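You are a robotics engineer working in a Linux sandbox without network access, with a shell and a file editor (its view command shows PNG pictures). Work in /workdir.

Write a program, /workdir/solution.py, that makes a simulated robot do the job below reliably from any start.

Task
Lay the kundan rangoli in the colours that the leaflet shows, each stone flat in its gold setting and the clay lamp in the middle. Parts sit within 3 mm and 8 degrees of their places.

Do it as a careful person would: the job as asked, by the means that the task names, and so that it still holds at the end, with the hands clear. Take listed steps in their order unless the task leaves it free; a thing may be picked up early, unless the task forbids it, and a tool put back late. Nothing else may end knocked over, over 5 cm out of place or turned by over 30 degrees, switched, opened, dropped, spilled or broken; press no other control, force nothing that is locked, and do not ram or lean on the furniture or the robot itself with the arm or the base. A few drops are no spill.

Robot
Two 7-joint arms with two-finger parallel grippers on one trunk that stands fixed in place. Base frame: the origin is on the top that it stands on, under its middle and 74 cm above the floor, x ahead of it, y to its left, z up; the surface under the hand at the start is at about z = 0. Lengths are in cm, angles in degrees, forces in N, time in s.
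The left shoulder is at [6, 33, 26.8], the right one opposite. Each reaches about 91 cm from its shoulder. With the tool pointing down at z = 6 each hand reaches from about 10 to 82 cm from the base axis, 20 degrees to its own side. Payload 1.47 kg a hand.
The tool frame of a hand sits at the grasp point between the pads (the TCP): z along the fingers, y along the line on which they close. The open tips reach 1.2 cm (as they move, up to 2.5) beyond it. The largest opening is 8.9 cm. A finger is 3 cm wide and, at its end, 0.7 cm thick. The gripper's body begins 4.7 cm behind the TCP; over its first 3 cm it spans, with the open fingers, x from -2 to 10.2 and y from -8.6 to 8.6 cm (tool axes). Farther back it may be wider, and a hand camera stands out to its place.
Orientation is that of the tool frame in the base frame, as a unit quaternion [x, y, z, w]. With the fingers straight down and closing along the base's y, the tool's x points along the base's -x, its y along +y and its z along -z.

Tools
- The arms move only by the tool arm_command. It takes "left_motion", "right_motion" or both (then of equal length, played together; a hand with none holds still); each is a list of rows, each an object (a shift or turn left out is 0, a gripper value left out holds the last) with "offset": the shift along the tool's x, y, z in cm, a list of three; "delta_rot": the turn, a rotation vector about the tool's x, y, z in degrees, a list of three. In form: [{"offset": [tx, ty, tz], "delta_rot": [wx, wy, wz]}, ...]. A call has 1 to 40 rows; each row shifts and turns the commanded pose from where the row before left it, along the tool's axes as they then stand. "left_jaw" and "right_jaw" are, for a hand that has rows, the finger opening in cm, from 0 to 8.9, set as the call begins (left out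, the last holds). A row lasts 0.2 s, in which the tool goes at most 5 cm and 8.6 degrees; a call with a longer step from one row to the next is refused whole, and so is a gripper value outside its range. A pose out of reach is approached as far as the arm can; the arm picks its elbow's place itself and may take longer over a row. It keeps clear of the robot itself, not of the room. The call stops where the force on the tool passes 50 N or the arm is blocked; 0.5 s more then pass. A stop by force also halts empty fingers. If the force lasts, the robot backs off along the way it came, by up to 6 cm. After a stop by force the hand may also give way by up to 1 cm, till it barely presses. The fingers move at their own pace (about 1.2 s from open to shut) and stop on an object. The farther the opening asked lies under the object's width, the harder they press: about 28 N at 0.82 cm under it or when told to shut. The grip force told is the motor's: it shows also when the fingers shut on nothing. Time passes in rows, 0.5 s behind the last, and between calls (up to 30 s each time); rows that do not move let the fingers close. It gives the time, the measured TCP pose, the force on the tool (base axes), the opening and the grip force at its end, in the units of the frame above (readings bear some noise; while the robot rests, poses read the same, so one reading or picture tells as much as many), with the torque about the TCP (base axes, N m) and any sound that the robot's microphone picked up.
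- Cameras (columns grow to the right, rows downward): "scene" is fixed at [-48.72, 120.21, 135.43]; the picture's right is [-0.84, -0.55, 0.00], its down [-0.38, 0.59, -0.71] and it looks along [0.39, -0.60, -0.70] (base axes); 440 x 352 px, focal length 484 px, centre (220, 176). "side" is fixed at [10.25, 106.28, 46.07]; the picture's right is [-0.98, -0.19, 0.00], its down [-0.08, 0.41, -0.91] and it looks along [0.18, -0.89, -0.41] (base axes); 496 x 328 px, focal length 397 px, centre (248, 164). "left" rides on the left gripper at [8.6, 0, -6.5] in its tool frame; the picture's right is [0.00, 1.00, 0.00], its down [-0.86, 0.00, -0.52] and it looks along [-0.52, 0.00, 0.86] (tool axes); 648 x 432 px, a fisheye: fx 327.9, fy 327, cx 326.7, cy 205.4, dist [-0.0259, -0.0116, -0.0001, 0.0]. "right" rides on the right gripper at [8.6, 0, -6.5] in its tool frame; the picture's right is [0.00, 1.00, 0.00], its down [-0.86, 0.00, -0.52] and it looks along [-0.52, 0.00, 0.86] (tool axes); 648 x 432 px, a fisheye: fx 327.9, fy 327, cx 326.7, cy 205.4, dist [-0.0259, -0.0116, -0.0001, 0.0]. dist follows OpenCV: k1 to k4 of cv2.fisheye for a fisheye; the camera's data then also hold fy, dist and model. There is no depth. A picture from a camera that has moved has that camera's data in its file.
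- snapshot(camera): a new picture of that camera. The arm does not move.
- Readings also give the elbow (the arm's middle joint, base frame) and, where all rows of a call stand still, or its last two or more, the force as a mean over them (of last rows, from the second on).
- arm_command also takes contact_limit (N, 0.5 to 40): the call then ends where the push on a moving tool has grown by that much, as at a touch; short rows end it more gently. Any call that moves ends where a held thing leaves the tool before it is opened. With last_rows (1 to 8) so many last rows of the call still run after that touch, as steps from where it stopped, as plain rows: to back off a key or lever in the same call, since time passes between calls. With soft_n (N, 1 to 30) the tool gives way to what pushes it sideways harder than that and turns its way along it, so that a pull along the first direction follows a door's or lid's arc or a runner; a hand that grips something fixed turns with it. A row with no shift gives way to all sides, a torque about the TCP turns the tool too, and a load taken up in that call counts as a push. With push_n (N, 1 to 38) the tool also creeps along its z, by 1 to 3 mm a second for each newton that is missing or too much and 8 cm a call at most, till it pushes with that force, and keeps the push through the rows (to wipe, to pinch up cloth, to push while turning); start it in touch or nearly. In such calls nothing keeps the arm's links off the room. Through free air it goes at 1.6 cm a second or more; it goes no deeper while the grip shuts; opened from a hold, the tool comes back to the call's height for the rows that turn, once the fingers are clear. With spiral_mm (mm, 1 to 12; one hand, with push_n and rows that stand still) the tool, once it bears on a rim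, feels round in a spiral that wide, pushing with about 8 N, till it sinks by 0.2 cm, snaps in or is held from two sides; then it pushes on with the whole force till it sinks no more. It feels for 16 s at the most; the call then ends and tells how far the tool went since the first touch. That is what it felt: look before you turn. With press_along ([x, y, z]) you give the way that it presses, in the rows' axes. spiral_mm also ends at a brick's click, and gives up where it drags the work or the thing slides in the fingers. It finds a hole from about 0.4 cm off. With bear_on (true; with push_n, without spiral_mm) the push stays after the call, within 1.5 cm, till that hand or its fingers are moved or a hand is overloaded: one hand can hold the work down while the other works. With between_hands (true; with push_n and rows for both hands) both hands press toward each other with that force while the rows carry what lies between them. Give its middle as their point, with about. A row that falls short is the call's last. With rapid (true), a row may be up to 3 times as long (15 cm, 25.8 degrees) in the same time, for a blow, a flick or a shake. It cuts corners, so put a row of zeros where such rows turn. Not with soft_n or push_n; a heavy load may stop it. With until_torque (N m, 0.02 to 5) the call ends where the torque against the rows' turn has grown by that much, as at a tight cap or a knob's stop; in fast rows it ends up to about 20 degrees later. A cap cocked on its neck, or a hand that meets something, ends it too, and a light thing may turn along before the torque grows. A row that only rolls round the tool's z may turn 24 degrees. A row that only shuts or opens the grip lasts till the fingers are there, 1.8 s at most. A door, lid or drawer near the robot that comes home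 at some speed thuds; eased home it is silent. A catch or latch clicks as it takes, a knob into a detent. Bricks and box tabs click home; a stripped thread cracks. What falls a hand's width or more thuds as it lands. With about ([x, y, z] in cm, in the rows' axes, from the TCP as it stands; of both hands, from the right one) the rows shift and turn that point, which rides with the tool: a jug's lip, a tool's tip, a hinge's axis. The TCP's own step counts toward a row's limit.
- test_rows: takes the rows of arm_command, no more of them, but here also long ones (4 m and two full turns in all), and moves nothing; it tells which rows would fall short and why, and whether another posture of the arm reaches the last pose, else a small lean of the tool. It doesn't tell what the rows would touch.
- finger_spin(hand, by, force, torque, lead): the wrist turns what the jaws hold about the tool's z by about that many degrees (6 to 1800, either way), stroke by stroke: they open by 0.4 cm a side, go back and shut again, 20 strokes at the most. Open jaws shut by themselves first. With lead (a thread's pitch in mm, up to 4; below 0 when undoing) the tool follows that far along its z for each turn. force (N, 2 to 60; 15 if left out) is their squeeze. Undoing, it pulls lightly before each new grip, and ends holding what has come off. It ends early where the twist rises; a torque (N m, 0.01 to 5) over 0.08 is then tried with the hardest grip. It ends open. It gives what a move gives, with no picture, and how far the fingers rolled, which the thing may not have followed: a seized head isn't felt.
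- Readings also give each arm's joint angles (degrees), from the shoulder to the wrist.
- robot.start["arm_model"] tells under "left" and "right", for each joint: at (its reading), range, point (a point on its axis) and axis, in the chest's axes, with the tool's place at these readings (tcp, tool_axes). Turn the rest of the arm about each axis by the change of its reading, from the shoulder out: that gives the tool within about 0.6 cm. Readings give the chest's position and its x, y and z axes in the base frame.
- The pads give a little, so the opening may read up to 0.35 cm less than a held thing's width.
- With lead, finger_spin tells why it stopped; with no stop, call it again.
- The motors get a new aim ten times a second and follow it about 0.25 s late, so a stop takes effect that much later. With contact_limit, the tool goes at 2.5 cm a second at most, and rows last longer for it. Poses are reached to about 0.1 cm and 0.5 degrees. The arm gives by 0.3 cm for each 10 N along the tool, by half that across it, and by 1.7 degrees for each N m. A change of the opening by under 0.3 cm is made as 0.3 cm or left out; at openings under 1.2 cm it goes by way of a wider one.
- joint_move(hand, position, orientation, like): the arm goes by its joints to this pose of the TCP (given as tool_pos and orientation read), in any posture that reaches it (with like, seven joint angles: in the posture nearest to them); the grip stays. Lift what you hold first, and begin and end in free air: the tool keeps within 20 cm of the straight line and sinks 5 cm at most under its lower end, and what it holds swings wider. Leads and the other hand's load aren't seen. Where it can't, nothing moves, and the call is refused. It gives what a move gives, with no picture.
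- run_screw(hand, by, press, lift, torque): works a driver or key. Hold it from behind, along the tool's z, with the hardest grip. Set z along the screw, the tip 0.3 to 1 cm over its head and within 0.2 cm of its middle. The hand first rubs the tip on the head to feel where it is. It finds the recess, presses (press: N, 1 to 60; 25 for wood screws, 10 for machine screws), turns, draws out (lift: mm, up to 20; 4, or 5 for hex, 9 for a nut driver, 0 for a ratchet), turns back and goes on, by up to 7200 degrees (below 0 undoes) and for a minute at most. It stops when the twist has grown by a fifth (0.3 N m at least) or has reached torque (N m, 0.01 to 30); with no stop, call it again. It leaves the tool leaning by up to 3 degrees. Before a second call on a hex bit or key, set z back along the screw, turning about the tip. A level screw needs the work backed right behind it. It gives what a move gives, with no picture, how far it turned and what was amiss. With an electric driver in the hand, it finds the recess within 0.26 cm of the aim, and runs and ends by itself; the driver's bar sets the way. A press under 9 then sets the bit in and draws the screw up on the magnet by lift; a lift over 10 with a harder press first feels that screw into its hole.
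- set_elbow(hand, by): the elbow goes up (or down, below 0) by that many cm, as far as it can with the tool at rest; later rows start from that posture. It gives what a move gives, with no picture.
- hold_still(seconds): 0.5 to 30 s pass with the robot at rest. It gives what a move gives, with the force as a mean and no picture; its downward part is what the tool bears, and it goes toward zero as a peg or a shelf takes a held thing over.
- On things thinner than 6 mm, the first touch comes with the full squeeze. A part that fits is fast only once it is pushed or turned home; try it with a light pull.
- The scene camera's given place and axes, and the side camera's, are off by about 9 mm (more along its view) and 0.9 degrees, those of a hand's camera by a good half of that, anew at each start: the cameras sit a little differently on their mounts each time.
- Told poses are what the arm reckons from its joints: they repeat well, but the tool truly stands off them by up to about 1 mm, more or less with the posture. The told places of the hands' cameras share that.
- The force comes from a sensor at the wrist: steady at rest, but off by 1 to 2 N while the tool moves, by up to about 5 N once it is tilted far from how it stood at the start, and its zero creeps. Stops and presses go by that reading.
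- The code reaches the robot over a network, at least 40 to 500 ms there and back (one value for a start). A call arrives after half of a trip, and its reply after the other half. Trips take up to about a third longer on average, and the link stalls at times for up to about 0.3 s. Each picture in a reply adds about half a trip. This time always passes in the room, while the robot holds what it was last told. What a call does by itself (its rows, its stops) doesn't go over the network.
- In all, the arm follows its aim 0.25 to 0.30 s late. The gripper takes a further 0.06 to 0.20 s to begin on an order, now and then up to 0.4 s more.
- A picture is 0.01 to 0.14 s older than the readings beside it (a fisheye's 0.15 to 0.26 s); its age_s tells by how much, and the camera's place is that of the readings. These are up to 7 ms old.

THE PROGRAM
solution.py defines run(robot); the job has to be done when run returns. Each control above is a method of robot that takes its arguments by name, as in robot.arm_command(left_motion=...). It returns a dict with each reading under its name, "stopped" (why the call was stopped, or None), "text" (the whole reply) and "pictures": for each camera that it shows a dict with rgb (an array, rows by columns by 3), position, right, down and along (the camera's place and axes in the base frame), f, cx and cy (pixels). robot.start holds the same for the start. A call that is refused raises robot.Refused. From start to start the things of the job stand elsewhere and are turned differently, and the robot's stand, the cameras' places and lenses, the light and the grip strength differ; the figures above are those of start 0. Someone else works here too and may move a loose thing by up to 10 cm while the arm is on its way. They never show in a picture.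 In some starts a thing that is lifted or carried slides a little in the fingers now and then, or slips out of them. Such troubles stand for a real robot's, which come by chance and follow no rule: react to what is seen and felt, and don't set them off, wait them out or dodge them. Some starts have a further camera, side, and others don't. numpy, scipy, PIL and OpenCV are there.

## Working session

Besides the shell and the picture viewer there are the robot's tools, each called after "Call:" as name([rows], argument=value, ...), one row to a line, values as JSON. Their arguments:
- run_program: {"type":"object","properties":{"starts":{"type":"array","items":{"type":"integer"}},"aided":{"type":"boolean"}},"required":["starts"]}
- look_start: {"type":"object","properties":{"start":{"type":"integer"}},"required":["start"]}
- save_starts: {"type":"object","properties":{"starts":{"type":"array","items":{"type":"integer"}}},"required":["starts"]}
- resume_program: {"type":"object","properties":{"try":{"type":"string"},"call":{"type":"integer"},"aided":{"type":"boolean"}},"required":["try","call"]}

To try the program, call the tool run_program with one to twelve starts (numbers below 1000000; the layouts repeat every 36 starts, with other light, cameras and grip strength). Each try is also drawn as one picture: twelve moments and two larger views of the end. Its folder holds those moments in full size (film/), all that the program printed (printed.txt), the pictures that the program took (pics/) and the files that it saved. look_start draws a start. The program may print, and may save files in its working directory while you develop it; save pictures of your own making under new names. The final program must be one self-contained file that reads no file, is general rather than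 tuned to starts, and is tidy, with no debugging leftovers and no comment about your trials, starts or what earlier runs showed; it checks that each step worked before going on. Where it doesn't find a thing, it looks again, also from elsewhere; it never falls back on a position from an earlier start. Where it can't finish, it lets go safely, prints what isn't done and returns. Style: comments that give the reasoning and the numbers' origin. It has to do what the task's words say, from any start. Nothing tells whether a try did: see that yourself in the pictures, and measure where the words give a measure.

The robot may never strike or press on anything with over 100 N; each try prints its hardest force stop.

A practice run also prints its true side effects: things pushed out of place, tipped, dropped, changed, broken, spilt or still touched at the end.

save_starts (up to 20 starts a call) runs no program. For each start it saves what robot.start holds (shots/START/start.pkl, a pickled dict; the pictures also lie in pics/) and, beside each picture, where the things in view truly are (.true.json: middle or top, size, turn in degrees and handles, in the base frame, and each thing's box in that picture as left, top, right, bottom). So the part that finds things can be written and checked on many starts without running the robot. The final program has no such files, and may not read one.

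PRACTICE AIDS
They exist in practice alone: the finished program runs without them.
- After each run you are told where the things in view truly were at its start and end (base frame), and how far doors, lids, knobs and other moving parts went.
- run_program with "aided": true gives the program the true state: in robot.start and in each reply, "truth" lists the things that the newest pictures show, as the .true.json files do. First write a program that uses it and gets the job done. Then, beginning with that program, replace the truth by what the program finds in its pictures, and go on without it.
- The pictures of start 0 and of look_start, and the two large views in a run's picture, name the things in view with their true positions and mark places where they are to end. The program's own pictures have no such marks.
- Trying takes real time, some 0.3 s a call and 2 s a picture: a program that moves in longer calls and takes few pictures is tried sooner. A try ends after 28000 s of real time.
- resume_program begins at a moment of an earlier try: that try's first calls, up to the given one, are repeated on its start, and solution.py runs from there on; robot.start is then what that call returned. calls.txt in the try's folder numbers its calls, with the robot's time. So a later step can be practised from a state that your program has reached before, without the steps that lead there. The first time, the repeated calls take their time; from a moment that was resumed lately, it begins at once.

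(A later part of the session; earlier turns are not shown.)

```bash
cd /workdir && cat src/p5_plate* src/p6_arms*
```

```text
# ---------------------------------------------------------------------------------------------
# The plate. Its two rings of red dots are the measuring marks: they calibrate the cameras, and
# they show where a setting is in the very picture that shows the part over it.
# ---------------------------------------------------------------------------------------------
DOTS = np.pad(np.vstack([regular(72, 13.96), regular(24, 3.118)]), ((0, 0), (0, 1)))
# The leaflet's steps: shape, radius of its middle on the plate, and the directions of its settings.
STEPS = ((LAMP, 0.0, [0]), (DROP, 6.95, range(30, 360, 60)),
         (DIAMOND, 10.72, range(0, 360, 60)), (OCTAGON, 12.32, range(30, 360, 60)))


def red_dots(view, plate, half):
    """Centres of small red spots within half (cm) of the plate's middle, in its frame."""
    scale = 12 if half < 20 else 8  # px per cm of the view from above
    steps = np.arange(-half, half, 1 / scale)
    grid = np.stack(np.meshgrid(steps, steps, [0.0]), -1)[:, :, 0]
    pixels = view.project(carry(plate, grid))
    r, g, b = np.moveaxis(np.log(cv2.GaussianBlur(view.sample(pixels), (0, 0), 0.8) + 6), -1, 0)
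    disc = cv2.getStructuringElement(cv2.MORPH_ELLIPSE, (scale + 1, scale + 1))
    red = cv2.morphologyEx(r - g, cv2.MORPH_TOPHAT, disc)
    peak = cv2.dilate(red, np.ones((scale // 2 + 1,) * 2))
    weight = np.maximum(red - 0.5 * peak, 0) * (peak > 0.14)
    count, labels, boxes, _ = cv2.connectedComponentsWithStats((weight > 0).astype(np.uint8))

    def mean(values):
        return np.bincount(labels.ravel(), (weight * values).ravel()) / (np.bincount(labels.ravel(), weight.ravel()) + 1e-9)
    small = (boxes[:, 2:4].max(1) < 0.8 * scale) & (boxes[:, 4] > 3)
    keep = small & (mean(g - b) < 0.6 * mean(r - g) + 0.1) & (mean(view.holds(pixels, 8)) > 0.999) & (mean(r) > 3.7)
    return np.stack([mean(grid[..., 0]), mean(grid[..., 1]), np.zeros(count)], 1)[keep]


def most_voted(points, cell):
    """The place (x, y) where the most points lie, and how densely."""
    edges = [np.arange(low - 2 * cell, high + 3 * cell, cell) for low, high in zip(points.min(0), points.max(0))]
    votes = cv2.GaussianBlur(np.histogram2d(points[:, 0], points[:, 1], edges[:2])[0], (0, 0), 1.2)
    i, j = np.unravel_index(votes.argmax(), votes.shape)
    return np.array([edges[0][i], edges[1][j]]) + cell / 2, votes.max()


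def find_plate(view):
    """The plate's rough pose from a view that shows most of it, else None."""
    ahead = frame(p=view.on_level(view.centre, PLATE_TOP))
    spots = carry(ahead, red_dots(view, ahead, 36))[:, :2]
    if len(spots) < 30:
        return None
    # An uncalibrated camera may be 2 cm off along its view, which scales the ring of dots.
    (middle, _), radius = max(((most_voted((spots[:, None] + regular(240, r)).reshape(-1, 2), 0.2), r)
                               for r in np.arange(12.8, 15.3, 0.15)), key=lambda entry: entry[0][1])
    spokes = (spots - middle) @ [1, 1j]
    spokes = spokes[np.abs(np.abs(spokes) - radius) < 0.4]
    if len(spokes) < 30:
        return None
    # The painted petals point at the diamonds' settings. The dots, 5 degrees apart, refine that.
    ring = np.array([np.pad(regular(120, r), ((0, 0), (0, 1))) for r in (5.0, 5.5, 6.0)])
    saturation = hue_and_saturation(view.sample(view.project(ring + [*middle, PLATE_TOP])))[1].mean(0)
    petals = np.angle(saturation @ np.exp(6j * np.radians(3 * np.arange(120))), deg=True) / 6
    fine = np.angle((np.exp(72j * np.angle(spokes))).sum(), deg=True) / 72
    return frame(turn("z", petals + wrap(fine - petals, 5)), view.eye + ([*middle, PLATE_TOP] - view.eye) * 13.96 / radius)


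def matched_dots(view, plate, search):
    """The plate's dots that a view shows and their pixels; the plate may be off by search (cm)."""
    spots = red_dots(view, plate, PLATE_RADIUS + search)
    shifts = (spots[:, None] - DOTS).reshape(-1, 3)
    shifts = shifts[np.linalg.norm(shifts, axis=1) < search]
    if len(shifts) == 0:
        return DOTS[:0], np.zeros((0, 2))
    distances = np.linalg.norm(spots[:, None, :2] - most_voted(shifts, 0.08)[0] - DOTS[:, :2], axis=-1)
    near = distances.min(0) < 0.35
    return DOTS[near], view.project(carry(plate, spots[distances.argmin(0)[near]]))


DOT_NOISE = 0.25  # px


def plate_in_view(view, plate, search=0.6):
    """The plate's pose as this one view has it, or None if too few dots fit."""
    dots, pixels = matched_dots(view, plate, search)
    if len(dots) < 10:
        return None

    def pose(x):
        return view.pose @ twist(x) @ inverse(view.pose) @ plate

    def residuals(x):
        return (view.project(carry(pose(x), dots)) - pixels).ravel() / DOT_NOISE, x / ([search / 3] * 3 + [0.15] * 3)
    x = solve(residuals, solve(residuals, np.zeros(6), 2), 4, soft=2)
    return pose(x) if (np.abs(residuals(x)[0]).reshape(-1, 2).max(1) < 4).sum() >= 10 else None


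def calibrate(views, plate):
    """Fits the views' lens and the plate's pose to the dots; returns that pose, or None.

    plate is its pose in the first view. The views have to differ much in their turn: that tells
    the mount's errors from the plate's."""
    lens = views[0].lens
    lens_spread = np.array([0.7] * 3 + [0.6] * 3 + [0.01, 3, 3, 0.01])
    arm_spread = np.tile([0.05] * 3 + [0.08] * 3, len(views))
    x = np.zeros(14 + 6 * len(views))

    def arrange(x):
        for view, nudge in zip(views, x[14:].reshape(-1, 6)):
            view.correct(x[4:14], twist(nudge))
        return shifted(plate @ frame(turn("z", x[3])), x[:3])

    def residuals(x):
        pose = arrange(x)
        misses = [view.project(carry(pose, dots)) - pixels for view, (dots, pixels) in zip(views, matches)]
        return np.vstack(misses).ravel() / DOT_NOISE, np.concatenate(
            [[(pose[2, 3] - PLATE_TOP) / 0.02], x[4:14] / lens_spread, x[14:] / arm_spread])
    for used, search, soft in ((views[:1], 0.6, None), (views, 2.5, 12), (views, 2.5, 4), (views, 0.6, 2)):
        x[14:] = 0
        pose = arrange(x)
        matches = [matched_dots(view, pose, search) for view in used]
        x = solve(residuals, x, 4, soft)
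    misses = np.abs(residuals(x)[0])
    if len(misses) < 300 or np.median(misses) > 2:
        return None
    lens.fix, x[14:] = x[4:14], 0
    return arrange(x)


def mat_colour(view, plate):
    """The colour of the mat beside the plate, scaled to a mean of 1."""
    P = plate[:3, 3] * [1, 1, 0] + [[(x, y, MAT_TOP) for x in range(-12, 13)] for y in (-24, -21, -18, 18, 21, 24)]
    pixels = view.project(P)
    colours = (view.sample(pixels) * view.lens.grey)[view.holds(pixels)]
    colours = colours[colours.mean(1) > np.median(colours.mean(1)) / 2]
    return np.median(colours / colours.mean(1, keepdims=True), 0)


def wood_edge(views, axis, expected, span, z, wood_side):
    """Where the wooden top is cut off along an axis, within 8 cm of where that is expected.
    wood_side is 1 if the wood lies beyond the edge, else -1. Returns None if no edge shows."""
    offsets = np.arange(-9, 9, 0.1)
    across, along = np.meshgrid(expected + offsets, np.linspace(*span, 30))
    P = np.stack([across, along, np.full_like(across, z)] if axis == 0 else [along, across, np.full_like(across, z)], -1)
    evidence = np.zeros(len(offsets))
    for view in views:
        pixels = view.project(P)
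        colours = view.sample(pixels) + 6
        warmth = np.clip(np.log(colours[..., 0] / colours[..., 2]), -0.05, 0.2)
        step = cv2.filter2D(warmth, -1, wood_side * np.sign(np.arange(-8, 9.0))[None] / 8)
        good = view.holds(pixels) & (colours.mean(-1) > 40) & (np.linalg.norm(P - view.eye, axis=-1) < 70)
        evidence += (step * cv2.erode(good.astype(np.uint8), np.ones((1, 17)))).sum(0)
    return expected + offsets[evidence.argmax()] if evidence.max() > 0.6 else None


def measure_room(views, room):
    """Moves the mat's edges and the walls to where the views show them."""
    x0, x1, y0, y1 = room.mat
    for k, (expected, span) in enumerate(zip(room.mat, [(y0, y1)] * 2 + [(x0, x1)] * 2)):
        # Only from over the mat is its edge seen without its side.
        over = [view for view in views if (view.eye[k // 2] - expected) * (-1) ** k > 0]
        edge = wood_edge(over, k // 2, expected, span, MAT_TOP, -(-1) ** k)
        room.mat[k] = expected if edge is None else edge
    right = wood_edge(views, 1, room.right_wall, (x0, room.front_wall), 0, 1)
    front = wood_edge(views, 0, room.front_wall, (room.right_wall, y0 - 8), 0, -1)  # clear of the leaflet
    room.right_wall = room.right_wall if right is None else right
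    room.front_wall = room.front_wall if front is None else front


# The leaflet's picture FROM ABOVE: its middle (to the right, up the sheet) and its radius.
PLAN_AT, PLAN_RADIUS = (12.5, 7.07), 5.15


def on_leaflet(foot, xy):
    """Where points of the plate (x away from the robot, y to its left) are in that picture."""
    right, up = PLAN_AT[0] - xy[..., 1], PLAN_AT[1] + xy[..., 0]
    return np.stack([foot[..., 0] + up * np.cos(LEAFLET_SLOPE), foot[..., 1] - right,
                     up * np.sin(LEAFLET_SLOPE) + 0 * foot[..., 0]], -1)


def read_leaflet(view, foot):
    """The leaflet's true foot, and {(shape, direction): tint} for the stones; None if unclear."""
    def brightness(feet, radius):
        return np.log(view.sample(view.project(on_leaflet(feet[:, None], regular(40, radius)))).mean(-1) + 6)
    # The picture is a dark disc on white paper.
    for reach, cell in ((6.0, 0.25), (0.3, 0.05)):
        feet = foot + np.mgrid[-reach:reach:cell, -reach:reach:cell].reshape(2, -1).T
        contrast = brightness(feet, PLAN_RADIUS + 0.15) - brightness(feet, PLAN_RADIUS - 0.15)
        foot = feet[np.clip(contrast, -0.4, 0.4).mean(1).argmax()]
    tints = {}
    for shape, radius, directions in STEPS[1:]:
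        for direction in directions:
            spot = (radius * turn("z", direction)[:2, 0] + regular(8, 0.5)) * PLAN_RADIUS / PLATE_RADIUS
            colours = view.sample(view.project(on_leaflet(foot, spot[None])))
            hue, saturation = hue_and_saturation(np.median(colours, 1, keepdims=True))
            offs = {tint: abs(wrap(hue.item() - np.mean(TINTS[tint][:2])))
                    for tint in SHAPE_OF if SHAPE_OF[tint] is shape}
            tint = min(offs, key=offs.get)
            if offs[tint] > 35 or saturation.item() < 0.15:
                return None
            tints[shape, direction] = tint
    return foot, tints


# ---------------------------------------------------------------------------------------------
# Moving and looking. One arm works while the other is parked. Between places an arm goes by its
# joints, high over the parts; near them it goes in straight lines and stops at a touch.
# ---------------------------------------------------------------------------------------------
class Setback(Exception):
    """A step did not work; what it was about is looked at afresh."""


CAMERA_AT = np.array([8.6, 0, -6.5])
CAMERA_TILT = 31.2
PARKED = np.array([0.0, -20, 0, 85, 0, 50])  # joints 1 to 6: upright, the hand 50 cm over the table
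STILL = {"offset": [0.0, 0.0, 0.0]}


def rows_between(start, goal, stride):
    """Rows of arm_command for a straight line, with strides of at most that many cm."""
    spin = Rotation.from_matrix(start[:3, :3].T @ goal[:3, :3]).as_rotvec(degrees=True)
    way = start[:3, :3].T @ (goal[:3, 3] - start[:3, 3])
    n = int(min(32, max(np.linalg.norm(way) / stride, np.linalg.norm(spin) / 8) + 1))
    return [{"offset": Rotation.from_rotvec(-k * spin / n, degrees=True).apply(way / n).tolist(),
             "delta_rot": (spin / n).tolist()} for k in range(n)]


class Arms:
    def __init__(self, robot):
        self.robot, self.now = robot, robot.start
        # Until the plate is found, a room straight ahead keeps the hands off the table's far half.
        self.room = Room(frame(p=[30, 0, PLATE_TOP]))
        self.lens = {hand: Lens() for hand in HANDS}
        self.mounts = {hand: [] for hand in HANDS}
        self.load = {hand: None for hand in HANDS}  # balls round what a hand holds
        self.parked = set()
        self.rng = np.random.default_rng(0)

    def tool(self, hand):
        return frame(Rotation.from_quat(self.now[hand + "_orientation"]).as_matrix(), self.now[hand + "_tool_pos"])

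    def joints(self, hand):
        return np.array(self.now[hand + "_joint angles"])

    def opening(self, hand):
        return self.now[hand + "_grip_width"]

    def space(self, hand, opening=None, load=None):
        """For plans, the other arm is taken as parked: it will be before this one moves."""
        other = other_than(hand)
        other_q = self.joints(other) if other in self.parked else np.append(PARKED, 0)
        return Space(self.room, hand, other_q, opening or self.opening(hand), self.load[hand] if load is None else load)

    def command(self, hand, rows, jaw=None, **options):
        """Returns whether the call was stopped."""
        if jaw is not None:
            options[hand + "_jaw"] = float(np.clip(jaw, 0, WIDEST))
        try:
            self.now = self.robot.arm_command(**{hand + "_motion": rows}, **options)
        except self.robot.Refused as refusal:
            raise Setback(f"a move was refused: {refusal}") from None
        self.parked.discard(hand)
        return self.now["stopped"] is not None

    def line(self, hand, goal, start=None, stride=2.5, jaw=None, **options):
        start = self.tool(hand) if start is None else start
        return self.command(hand, rows_between(start, goal, stride), jaw, **options)

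    def rise(self, hand, jaw=None):
        """Straight up till the hand is over everything; with jaw, the fingers go there first."""
        tool = self.tool(hand)
        lack = 0.8 - self.space(hand, jaw).headroom(tool)
        rows = [STILL] * 6 * (jaw is not None)
        if lack > 0.5:
            # The first centimetre is slow: the fingers or the part may still be between rims.
            clear = shifted(tool, min(1.0, lack) * UP)
            rows += rows_between(tool, clear, 0.4) + rows_between(clear, shifted(tool, lack * UP), 2.0)
        if rows:
            self.command(hand, rows, jaw)

    def travel(self, hand, goal):
        """To a posture by the joints, with the other arm out of the way."""
        self.park(other_than(hand))
        self.by_joints(hand, goal)

    def by_joints(self, hand, goal):
        self.rise(hand)
        space = Space(self.room, hand, self.joints(other_than(hand)), self.opening(hand), self.load[hand])
        path = space.route(self.joints(hand), goal, self.rng)
        if path is None:
            raise Setback("no free way for the arm")
        self.parked.discard(hand)
        for q in path:
            self.swing(hand, q)

    def swing(self, hand, q, halvings=3):
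        """One straight move in joint space. The robot refuses those that swing the tool far out;
        their halves keep to the same checked way."""
        pose = tool_pose(hand, q)
        try:
            self.now = self.robot.joint_move(
                hand=hand, position=pose[:3, 3].tolist(), like=q.tolist(),
                orientation=Rotation.from_matrix(pose[:3, :3]).as_quat().tolist())
        except self.robot.Refused as refusal:
            if not halvings:
                raise Setback(f"a move was refused: {refusal}") from None
            for half in ((self.joints(hand) + q) / 2, q):
                self.swing(hand, half, halvings - 1)
        if np.linalg.norm(self.tool(hand)[:3, 3] - pose[:3, 3]) > 1.0:
            raise Setback(f"the arm did not arrive: {self.now['stopped']}")

    def park(self, hand):
        if hand not in self.parked:
            self.by_joints(hand, np.append(PARKED, np.clip(self.joints(hand)[6], -160, 160)))
            self.parked.add(hand)

    def posture_for(self, hand, chains, costs, space, start=None):
        """The best of some chains (n, k, 4, 4) of tool poses: the first is reached by the joints,
        the others follow in straight lines. Returns (cost, index, first posture), or None."""
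        start = self.joints(hand) if start is None else start
        usable = np.flatnonzero((space.headroom(chains[:, 0]) > 0.3) & (space.of_hand(chains).min(-1) > 0))
        q, index = postures(hand, chains[usable, 0], 8)
        index = usable[index]
        total = costs[index] + awkwardness(q) + 0.12 * effort(start, q)
        order, best = np.argsort(total)[:4000], None
        for batch in (order[i:i + 80] for i in range(0, len(order), 80)):
            if best and best[0] < total[batch[0]]:
                break
            end = q[batch]
            free = np.minimum(space.of_arm(end), joint_slack(end) - 5)
            for k in range(1, chains.shape[1]):
                if free.max() > 0:
                    end, miss = follow(hand, end, chains[index[batch], k])
                    free = np.minimum.reduce([free, space.of_arm(end), joint_slack(end) - 5, 5 - 25 * miss])
            score = np.where(free > 0, total[batch] + 5 * np.maximum(2.5 - free, 0), np.inf)
            if score.min() < (best[0] if best else np.inf):
                best = score.min(), index[batch[score.argmin()]], q[batch[score.argmin()]]
        return best

    def look(self, hand):
        """A view from where the hand is. Its tool is the tool's pose, worked out from the camera's:
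        that is told without noise."""
        time.sleep(0.15)  # the picture is up to 0.26 s old, and the arm has only just come to rest
        view = View(self.robot.snapshot(camera=hand)["pictures"][hand], self.lens[hand])
        mounts = self.mounts[hand]
        if len(mounts) < 8:
            mounts.append(inverse(self.tool(hand)) @ view.told)
        mount = np.mean(mounts, 0)
        view.tool = view.told @ inverse(frame(Rotation.from_matrix(mount[:3, :3]).as_matrix(), mount[:3, 3]))
        return view

    def vantage(self, hand, target, eyes, aside=38):
        """The best posture that has the camera at one of the eyes and the target well in view:
        at most aside degrees off the picture's middle, and clear of the fingers in its lower part."""
        eyes = eyes[self.room.in_sight(eyes, target)]
        turns = pointing_down(np.zeros(3), *np.meshgrid(np.arange(0, 360, 20), [-30, -15, 0, 12, 25])).reshape(-1, 4, 4)
        tools = frame(turns[:, :3, :3], eyes[:, None] - turns[:, :3, :3] @ CAMERA_AT).reshape(-1, 4, 4)
        x, y, z = (carry(inverse(tools), target[None])[:, 0] - CAMERA_AT).T
        down = np.degrees(np.arctan2(-x, z)) - CAMERA_TILT
        side = np.degrees(np.arctan2(np.abs(y), np.hypot(x, z)))
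        good = (side < aside) & (down > -min(aside, 21)) & (down < 4)
        costs = (side + 180 - tilt_of(tools)) / 8
        return self.posture_for(hand, tools[good, None], costs[good], self.space(hand))

    def look_at(self, hand, target, eyes, aside=38):
        """A view of the target from one of the eyes, or None if the arm reaches none of them."""
        best = self.vantage(hand, target, eyes, aside)
        if best is None:
            return None
        self.travel(hand, best[2])
        return self.look(hand)


def eyes_round(target, out, up, directions=range(0, 360, 30)):
    """Places for the camera, out from and up over the target."""
    return target + turn("z", list(directions)) @ [out, 0, up]
```

```bash
cd /workdir && cat src/p7_grasp*; cat dev/hooks.py dev/dv.py
```

```text
# ---------------------------------------------------------------------------------------------
# Grasps. The fingers always close on a pair of parallel walls, which squares the part up.
# ---------------------------------------------------------------------------------------------
class Part:
    def __init__(self, tint, place, seen_from):
        self.tint, self.shape = tint, SHAPE_OF[tint]
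        self.place, self.seen_from = place, seen_from  # its middle, and from how far that was taken
        self.pose = None     # once it is measured closely
        self.flat = False    # whether it lies level, right side up
        self.setting = None  # once it is laid
        self.sightings = 1
        self.setbacks = 0

    def __str__(self):
        return f"{self.tint} {self.shape.name}"

    def lies_at(self, pose, flat):
        self.pose, self.flat, self.place, self.seen_from = pose, flat, centre_of(self.shape, pose), 0.0

    def distance(self, P):
        """At most the distance to points; an unmeasured part counts as a cylinder round its place."""
        if self.pose is None:
            return to_cylinder(P, self.place[:2], self.shape.radius + 0.3, self.place[2] + 1.7)
        planes = self.shape.planes @ inverse(self.pose)
        return (P @ planes[:, :3].T + planes[:, 3]).max(-1)


class Setting:
    def __init__(self, shape, radius, direction, tint):
        self.shape, self.tint, self.direction = shape, tint, direction
        self.on_plate = frame(turn("z", direction)) @ frame(p=[radius, 0, 0])

    def poses(self, plate):
        """The poses in which a part sits in it."""
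        return plate @ self.on_plate @ frame(turn("z", np.arange(0, 360, max(self.shape.period, 20))))


def hand_room(tools, openings, room, others):
    """How far the hand is from the ground and from other parts, at each of the tool poses."""
    ground, parts = np.full(len(tools), 9.0), np.full(len(tools), 9.0)
    for opening in openings:
        shape = np.vstack([np.pad(finger_points(opening), ((0, 0), (0, 1))), body_balls(opening)])
        P, r = carry(tools, shape[:, :3]), shape[:, 3]
        ground = np.minimum(ground, (room.to_ground(P) - 1.15 * r).min(-1))
        for part in others:
            near = np.linalg.norm(P - part.place, axis=-1) - r < part.shape.radius + 2.5
            distances = np.full(near.shape, 9.0)
            distances[near] = part.distance(P[near])
            parts = np.minimum(parts, (distances - r).min(-1))
    return ground, parts


def face_points(shape, flat):
    """A grid over the patch that the pair of walls with this normal has in common."""
    x, half, low, high = shape.face
    along = turn("z", flat)[:, 1]
    return np.array([[x, 0, z] + a * along for a in np.linspace(-half, half, 5) for z in np.linspace(low, high, 9)])


def covered(shape, flat, held):
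    """The share of that patch under the pads, for poses of the part in the tool's frame."""
    P = carry(held, face_points(shape, flat))
    return np.mean((np.abs(P[..., 0]) < FINGER_WIDTH / 2) & (P[..., 2] < tip_reach(shape.width)), -1)


def squared_up(shape, flat, held):
    """A part's pose in the tool's frame once the fingers have closed on these walls."""
    normal, middle = held[:3, :3] @ turn("z", flat)[:, 0], carry(held, face_points(shape, flat)).mean(0)
    spin = Rotation.align_vectors([[0, np.sign(normal[1]), 0]], [normal])[0].as_matrix()
    return frame(spin, middle * [1, 0, 1] - spin @ middle) @ held


SPARE = 0.55  # between each pad and the part on the way down
Grasp = namedtuple("Grasp", "tool above opening flat cost")


def grasps_of(part, room, others, straight):
    """Ways to take a part without touching anything else. With straight, only those from which it
    can go into a setting: nearly upright, and with the finger tips higher than the rims."""
    shape, rows = part.shape, []
    pitches = (0, -8, 8, -16, 16) if straight else np.arange(-56, 25, 8)
    depths = (0.25, 0.05, -0.2) if straight else (0.9, 0.55, 0.25, -0.1, -0.45)
    for flat in shape.flats:
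        normal = part.pose[:3, :3] @ turn("z", flat)[:, 0]
        middle = carry(part.pose, face_points(shape, flat)).mean(0)
        slope = np.degrees(np.arcsin(normal[2]))
        # The fingers may close up to 24 degrees more level than the walls ask: the part gives way.
        for roll in {round(np.sign(slope) * max(abs(slope) - give, 0)) for give in (0, 12, 24)}:
            if abs(roll) > 35:
                continue
            across = np.append(unit(normal[:2]) * np.cos(np.radians(roll)), np.sin(np.radians(roll)))
            down = unit(across * across[2] - UP)
            opening = 2 * np.abs((carry(part.pose, shape.corners) - middle) @ across).max() + 2 * SPARE
            for side, pitch, depth, offset in product((1, -1), pitches, depths, (0, -0.7, 0.7)):
                R = np.stack([np.cross(side * across, down), side * across, down], 1) @ turn("y", pitch)
                tool = frame(R, middle + R @ [offset, 0, depth - tip_reach(shape.width)])
                cost = abs(pitch) * (0.8 if straight else 0.15) + 0.2 * abs(roll) + 0.7 * abs(slope - roll) + 6 * abs(offset)
                rows.append(Grasp(tool, -down, round(opening, 1), flat, cost))
    found = []
    for opening, flat in {(row.opening, row.flat) for row in rows}:
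        group = [row for row in rows if (row.opening, row.flat) == (opening, flat)]
        tools = np.array([row.tool for row in group])
        held = inverse(tools) @ part.pose
        share = covered(shape, flat, held)
        good = share > 0.35
        if straight:
            good &= carry(inverse(held), finger_points(shape.width))[..., 2].min(-1) > RIM_HEIGHT + 0.1
        ground, parts = hand_room(tools[good], (opening, shape.width), room, others)
        for k, to_ground, to_parts in zip(np.flatnonzero(good), ground, parts):
            if to_ground > (0.05 if room.level_at(part.place) == PLATE_TOP else 0.25) and to_parts > 0.15:
                cost = 40 * (1 - share[k]) + 25 * max(0.8 - to_parts, 0) + 25 * max(0.5 - to_ground, 0)
                found.append(group[k]._replace(cost=group[k].cost + cost))
    return sorted(found, key=lambda grasp: grasp.cost)


def in_hand(part, grasp):
    return squared_up(part.shape, grasp.flat, inverse(grasp.tool) @ part.pose)


def righting(shape, held):
    """The tool's pitch at which to put a held part down so that it ends more upright, and a cost.

    Let go within 55 degrees of upright, a stone falls onto its underside. A stone on its crown
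    cannot be turned that far at once, so it is laid on its side first."""
    pitches = np.arange(-56, 25, 4)
    tools = pointing_down(np.zeros(3), 0, pitches)
    tilts = tilt_of(tools @ held)
    # The part has to touch down before the fingers do.
    lead = (carry(tools, finger_points(shape.width))[..., 2].min(-1)
            - carry(tools @ held, shape.corners)[..., 2].min(-1))
    costs = np.where(tilts < 36, tilts + np.maximum(tilts - 20, 0), 80 + 2 * np.abs(tilts - 90))
    costs += 0.25 * np.abs(pitches) + 100 * np.maximum(0.3 - lead, 0) + 1000 * (tilts > 108)
    return pitches[costs.argmin()], costs.min()


def from_above(space, tools, directions=UP):
    """Chains (n, 2, 4, 4) that come down on the tool poses from over all parts."""
    directions = np.broadcast_to(directions, (len(tools), 3))
    lack = np.maximum(0.8 - space.headroom(tools), 0)
    return np.stack([shifted(tools, directions * (lack / directions[:, 2])[:, None]), tools], 1)


def load_of(shape, held):
    corners = shape.corners[::len(shape.corners) // 60 + 1]
    return np.pad(carry(held, corners), ((0, 0), (0, 1)), constant_values=0.1)


def held_pose(view, tint, gripped):
    """A held part's pose in the tool's frame if it still sits as it was gripped, else None.

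    One view cannot tell a slide along the fingers from one across them, so a part that has slid
    is not measured in the hand: it is put down and taken anew."""
    shape = SHAPE_OF[tint]

    def change(T):
        now = inverse(view.tool) @ T
        spin = Rotation.from_matrix(now[:3, :3] @ gripped[:3, :3].T).as_rotvec(degrees=True)
        return np.append(centre_of(shape, now) - centre_of(shape, gripped), spin)
    pose, score = fit_outline([view], tint, view.tool @ gripped,
                              lambda T: change(T) / [0.1, 0.1, 0.01, 0.2, 0.2, 0.3], (4, 2.5))
    return inverse(view.tool) @ pose if score > 0.5 and np.abs(change(pose)[:3]).max() < 0.13 else None


# ================= development hooks (never in the final file) =================
import pickle as _pk, traceback as _tb, functools as _ft
np.set_printoptions(suppress=True, precision=2, linewidth=200)
_S = dict(n=0, clock=0.0, truth=None, t0=time.time(), job=None, log=[])
_F = open('log.txt', 'w')
def _p(*a): print('[%4d %4.0f]' % (_S['n'], _S['clock']), *a, flush=True, file=_F)
def _pp(sh, T): return '%s tilt %.1f yaw %.1f' % (centre_of(sh, T), tilt_of(T), np.degrees(np.arctan2(T[1, 0], T[0, 0])))
class _R:
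    def __init__(s, r): s.r = r; s.start = r.start; s.Refused = r.Refused
    def __getattr__(s, k):
        f = getattr(s.r, k)
        def g(**kw):
            _S['n'] += 1
            try: rep = f(**kw)
            except s.Refused as e:
                _p('    REFUSED', k, str(e)[:50], np.array(kw.get('like', []))); raise
            _S['clock'] = rep.get('clock', _S['clock'])
            if rep.get('truth'): _S['truth'] = rep['truth']
            txt = rep.get('text', '')
            if k in ('arm_command', 'joint_move'):
                h = kw.get('hand') or ('left' if 'left_motion' in kw else 'right')
                extra = [l for l in txt.splitlines() if any(w in l.lower() for w in ('leant', 'sound', 'thud', 'heard', 'left the', 'fell short', 'short'))]
                dev = ''
                if k == 'joint_move':
                    d = np.abs(np.array(rep[h + '_joint angles']) - kw['like']).max()
                    dev = 'OFF %.0f' % d if d > 8 else ''
                if rep['stopped'] or extra or dev or kw.get('contact_limit') or (h + '_jaw') in kw:
                    _p('   ', k, h, 'at', np.array(rep[h + '_tool_pos']), 'w', rep[h + '_grip_width'], 'F', rep[h + '_wrist_force'], 'STOP:' + str(rep['stopped'])[:60] if rep['stopped'] else '', extra or '', dev)
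            return rep
        return g
def _truth(place):
    t = _S['truth']
    if not t: return ''
    try:
        t = t['things'] if isinstance(t, dict) else t
        e = min(t, key=lambda e: np.linalg.norm(np.array(e.get('centre', [99] * 3)) - place))
        d = place - np.array(e['centre'])
        return 'TRUE d=%s yaw %s tilt %s' % (d, e.get('yaw'), e.get('tilt')) if np.linalg.norm(d) < 2 else ''
    except Exception as x: return 'TRUTH? %s' % (repr(t)[:300],)
def _wrap(owner, name, before=None, after=None):
    f = getattr(owner, name) if owner else globals()[name]
    @_ft.wraps(f)
    def g(*a, **k):
        if before: before(*a, **k)
        c = time.process_time(); r = f(*a, **k)
        if after: after(r, time.process_time() - c, *a, **k)
        return r
    setattr(owner, name, g) if owner else globals().__setitem__(name, g)
def _look(r, dt, s, hand):
    r.n = _S['n']; r.hand = hand
    _S['log'].append(('view', r.n, hand, r.tool, s.lens[hand].fix.copy(), s.lens[hand].grey.copy(), s.opening(hand)))
_wrap(Arms, 'look', after=_look)
_wrap(Job, 'calibrate_hand', after=lambda r, dt, s, h: _p('calibrated', h, s.arms.lens[h].fix, s.arms.lens[h].grey, 'plate', s.room.plate[:3, 3], 'yaw %.2f' % np.degrees(np.arctan2(s.room.plate[1, 0], s.room.plate[0, 0]))))
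_wrap(Job, 'prepare', after=lambda r, dt, s: (_p('room', np.array(s.room.mat), s.room.right_wall, s.room.front_wall, s.room.leaflet_foot, ''.join(x.tint[0] for x in s.settings)), [_p('  part', x.tint, x.place, x.sightings, '%.0f' % x.seen_from) for x in s.parts]))
_wrap(Job, 'handle', before=lambda s, p, t: _p('== handle', p, p.place, 'setbacks', p.setbacks, 'seen', p.sightings, t))
_wrap(None, 'lying_pose', after=lambda r, dt, vs, tint, near, room: _p('  lying', tint, [getattr(v, 'n', None) for v in vs], None if r[0] is None else _pp(SHAPE_OF[tint], r[0]), r[1], 'score %.2f' % r[2], 'cpu %.1f' % dt, '' if r[0] is None else _truth(centre_of(SHAPE_OF[tint], r[0]))))
_wrap(Job, 'plan_grasp', after=lambda r, dt, s, p, t: _p('  grasp', r[0], 'straight' if r[3] else 'ASIDE', 'tool', r[1].tool[:3, 3], 'tilt %.0f' % (180 - tilt_of(r[1].tool)), 'open', r[1].opening, 'cost %.0f' % r[1].cost, 'q', r[2].round(), 'cpu %.1f' % dt))
_wrap(Job, 'refit', after=lambda r, dt, s, p, vs: _p('  refit', vs[-1].n, _pp(p.shape, p.pose), _truth(p.place)))
def _fit(r, dt, *a, **k): _S['fit'] = r
_wrap(None, 'fit_outline', after=_fit)
def _tin(v, sh, T):
    """true centre in the tool frame minus the assumed"""
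    t = _S['truth']
    if not t: return ''
    t = t['things'] if isinstance(t, dict) else t
    c = centre_of(sh, v.tool @ T)
    e = min(t, key=lambda e: np.linalg.norm(np.array(e.get('centre', [99] * 3)) - c))
    d = v.tool[:3, :3].T @ (np.array(e['centre']) - c)
    return 'TRUE slide(tool) %s yaw %s tilt %s' % (d, e.get('yaw'), e.get('tilt')) if np.linalg.norm(d) < 2.5 else ''
def _held(r, dt, v, tint, held):
    sh = SHAPE_OF[tint]; T, sc = _S['fit']; T = inverse(v.tool) @ T
    _S['log'].append(('held', v.n, tint, held, T, sc))
    _p('  held', v.n, 'MOVED' if r is None else '', 'd', centre_of(sh, T) - centre_of(sh, held), 'score %.2f' % sc, 'world', _pp(sh, v.tool @ T), _tin(v, sh, held))
def _seated(r, dt, s, part, v, plate):
    T, sc = _S['fit']; seat = plate @ inverse(s.room.plate) @ part.pose
    _S['log'].append(('seat', v.n, part.tint, seat, T, sc))
    _p('  seated' if r else '  DOUBT', v.n, part, part.setting.direction, 'off', T[:3, 3] - seat[:3, 3], 'turn %.1f' % angle_of(inverse(seat) @ T), 'score %.2f' % sc, _truth(part.place))
_wrap(Job, 'looks_seated', after=_seated)
_wrap(Job, 'check_seat', before=lambda s, p: _p('  check seat', p))
_wrap(Job, 'inspect', before=lambda s: _p('== inspect'))
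_wrap(Part, '__init__', after=lambda r, dt, s, *a: _S['n'] > 0 and _S.get('ready') and _p('  new part', s, s.place, '%.0f' % s.seen_from))
_wrap(Job, 'prepare', after=lambda *a: _S.update(ready=1))
_wrap(Job, 'gone', after=lambda r, dt, s, p, v: r and _p('  gone', p, p.place))
_wrap(None, 'held_pose', after=_held)
_wrap(None, 'plate_in_view', after=lambda r, dt, v, plate, *a, **k: _p('  plate', v.n, None if r is None else (r[:3, 3] - plate[:3, 3], Rotation.from_matrix(r[:3, :3] @ plate[:3, :3].T).as_rotvec(degrees=True))))
_wrap(Job, 'put_aside', before=lambda s: _p('  put aside'))
_wrap(Job, 'search', before=lambda s, t, a: _p('  search', t))
_wrap(Setback, '__init__', before=lambda s, *a: _p('  !! SETBACK', *a))
_init = Job.__init__
def _ji(s, robot): _init(s, robot); _S['job'] = s
Job.__init__ = _ji
_run = run
def run(robot):
    try: _run(_R(robot))
    except BaseException: _tb.print_exc(file=__import__('sys').stdout)
    j = _S['job']
    _p('END', 'laid', sum(bool(p.setting) for p in j.parts), 'loose', [(p.tint, p.place) for p in j.parts if not p.setting])
    print('laid', sum(bool(p.setting) for p in j.parts), 'real %.0f' % (time.time() - _S['t0']))
    _pk.dump(dict(log=_S['log'], plate=j.room.plate, room=vars(j.room)), open('log.pkl', 'wb'))
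from lib import *
import pickle,sys
np.set_printoptions(suppress=True,precision=2,linewidth=170)
def grid(ims,cols):
    H=max(i.shape[0] for i in ims);W=max(i.shape[1] for i in ims); M=np.zeros(((len(ims)+cols-1)//cols*H,cols*W,3),np.uint8)
    for k,i in enumerate(ims): M[k//cols*H:k//cols*H+i.shape[0],k%cols*W:k%cols*W+i.shape[1]]=i
    return M
def save(name,rgb): cv2.imwrite('/workdir/tmp/'+name,rgb[...,::-1])
def show(v,tint,pose,out=260,edges=True,text=''):
    sh=SHAPE_OF[tint]; c=v.project(centre_of(sh,pose)); h=(sh.radius+.8)*328/np.linalg.norm(centre_of(sh,pose)-v.eye); k=out/(2*h)
    g=np.linspace(-h,h,out); uv=np.stack(np.meshgrid(g,g),-1)+c
    im=cv2.remap(v.picture['rgb'],uv.astype(np.float32),None,cv2.INTER_CUBIC); im=(255*(im/255.)**.75).astype(np.uint8)
    p,px,n=outline_of(v,sh,pose)
    if len(p):
        o,cl=edge_offsets(v,tint,px,n,2.5)
        for a,b,w in zip(px,px+n*o[:,None],cl):
            cv2.circle(im,tuple(((a-c+h)*k*16).astype(int)),12,(0,255,255),-1,cv2.LINE_AA,4)
            if edges and w>.2: cv2.circle(im,tuple(((b-c+h)*k*16).astype(int)),8,(255,0,255),-1,cv2.LINE_AA,4)
    cv2.putText(im,text,(3,14),0,.45,(255,255,255))
    return im
def old():
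    d=pickle.load(open('/workdir/runs/005_start0/data.pkl','rb')); p=np.load('/workdir/tmp/p_005_start0.npy'); L={h:Lens() for h in HANDS}
    L['left'].fix=p[6:16]; L['right'].fix=p[16:26]; L['left'].grey=np.array([1.2,.99,.81]); L['right'].grey=np.array([1.2,.99,.81]); V=[]
    for e in d['log']:
        if e['cam'] in L: v=View(e['rep']['pictures'][e['cam']],L[e['cam']]); v.tag=e['tag']; v.hand=e['cam']; V.append(v)
    return V,L
def pp(sh,T): return '%s tilt %.1f yaw %.1f'%(centre_of(sh,T),tilt_of(T),np.degrees(np.arctan2(T[1,0],T[0,0])))
import json,glob
class Run:
    def __init__(s,name):
        s.dir=glob.glob('/workdir/runs/%s*'%name)[0]; d=pickle.load(open(s.dir+'/log.pkl','rb')); s.log=d['log']; s.plate=d['plate']
        s.room=Room(s.plate); vars(s.room).update(d['room']); s.views={e[1]:e for e in s.log if e[0]=='view'}
        s.lens={}; fs=sorted((f[:-4] for f in glob.glob(s.dir+'/pics/*.png') if '/000_' not in f),key=lambda f:int(f.split('/')[-1].split('_')[0])); s.files=dict(zip(sorted(s.views)[::-1],fs[::-1]))
        for e in s.views.values(): L=Lens(); L.fix=e[4]; L.grey=e[5]; s.lens[e[2]]=L
    def view(s,n):
        _,n,hand,tool,fix,grey,op=s.views[n][:7]
        p=json.load(open(s.files[n]+'.json')); p['rgb']=cv2.imread(s.files[n]+'.png')[...,::-1].copy()
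        v=View(p,s.lens[hand]); v.tool=tool; v.n=n; v.hand=hand; v.opening=op; return v
    def held(s,n): return [e for e in s.log if e[0]=='held' and e[1]==n]
```

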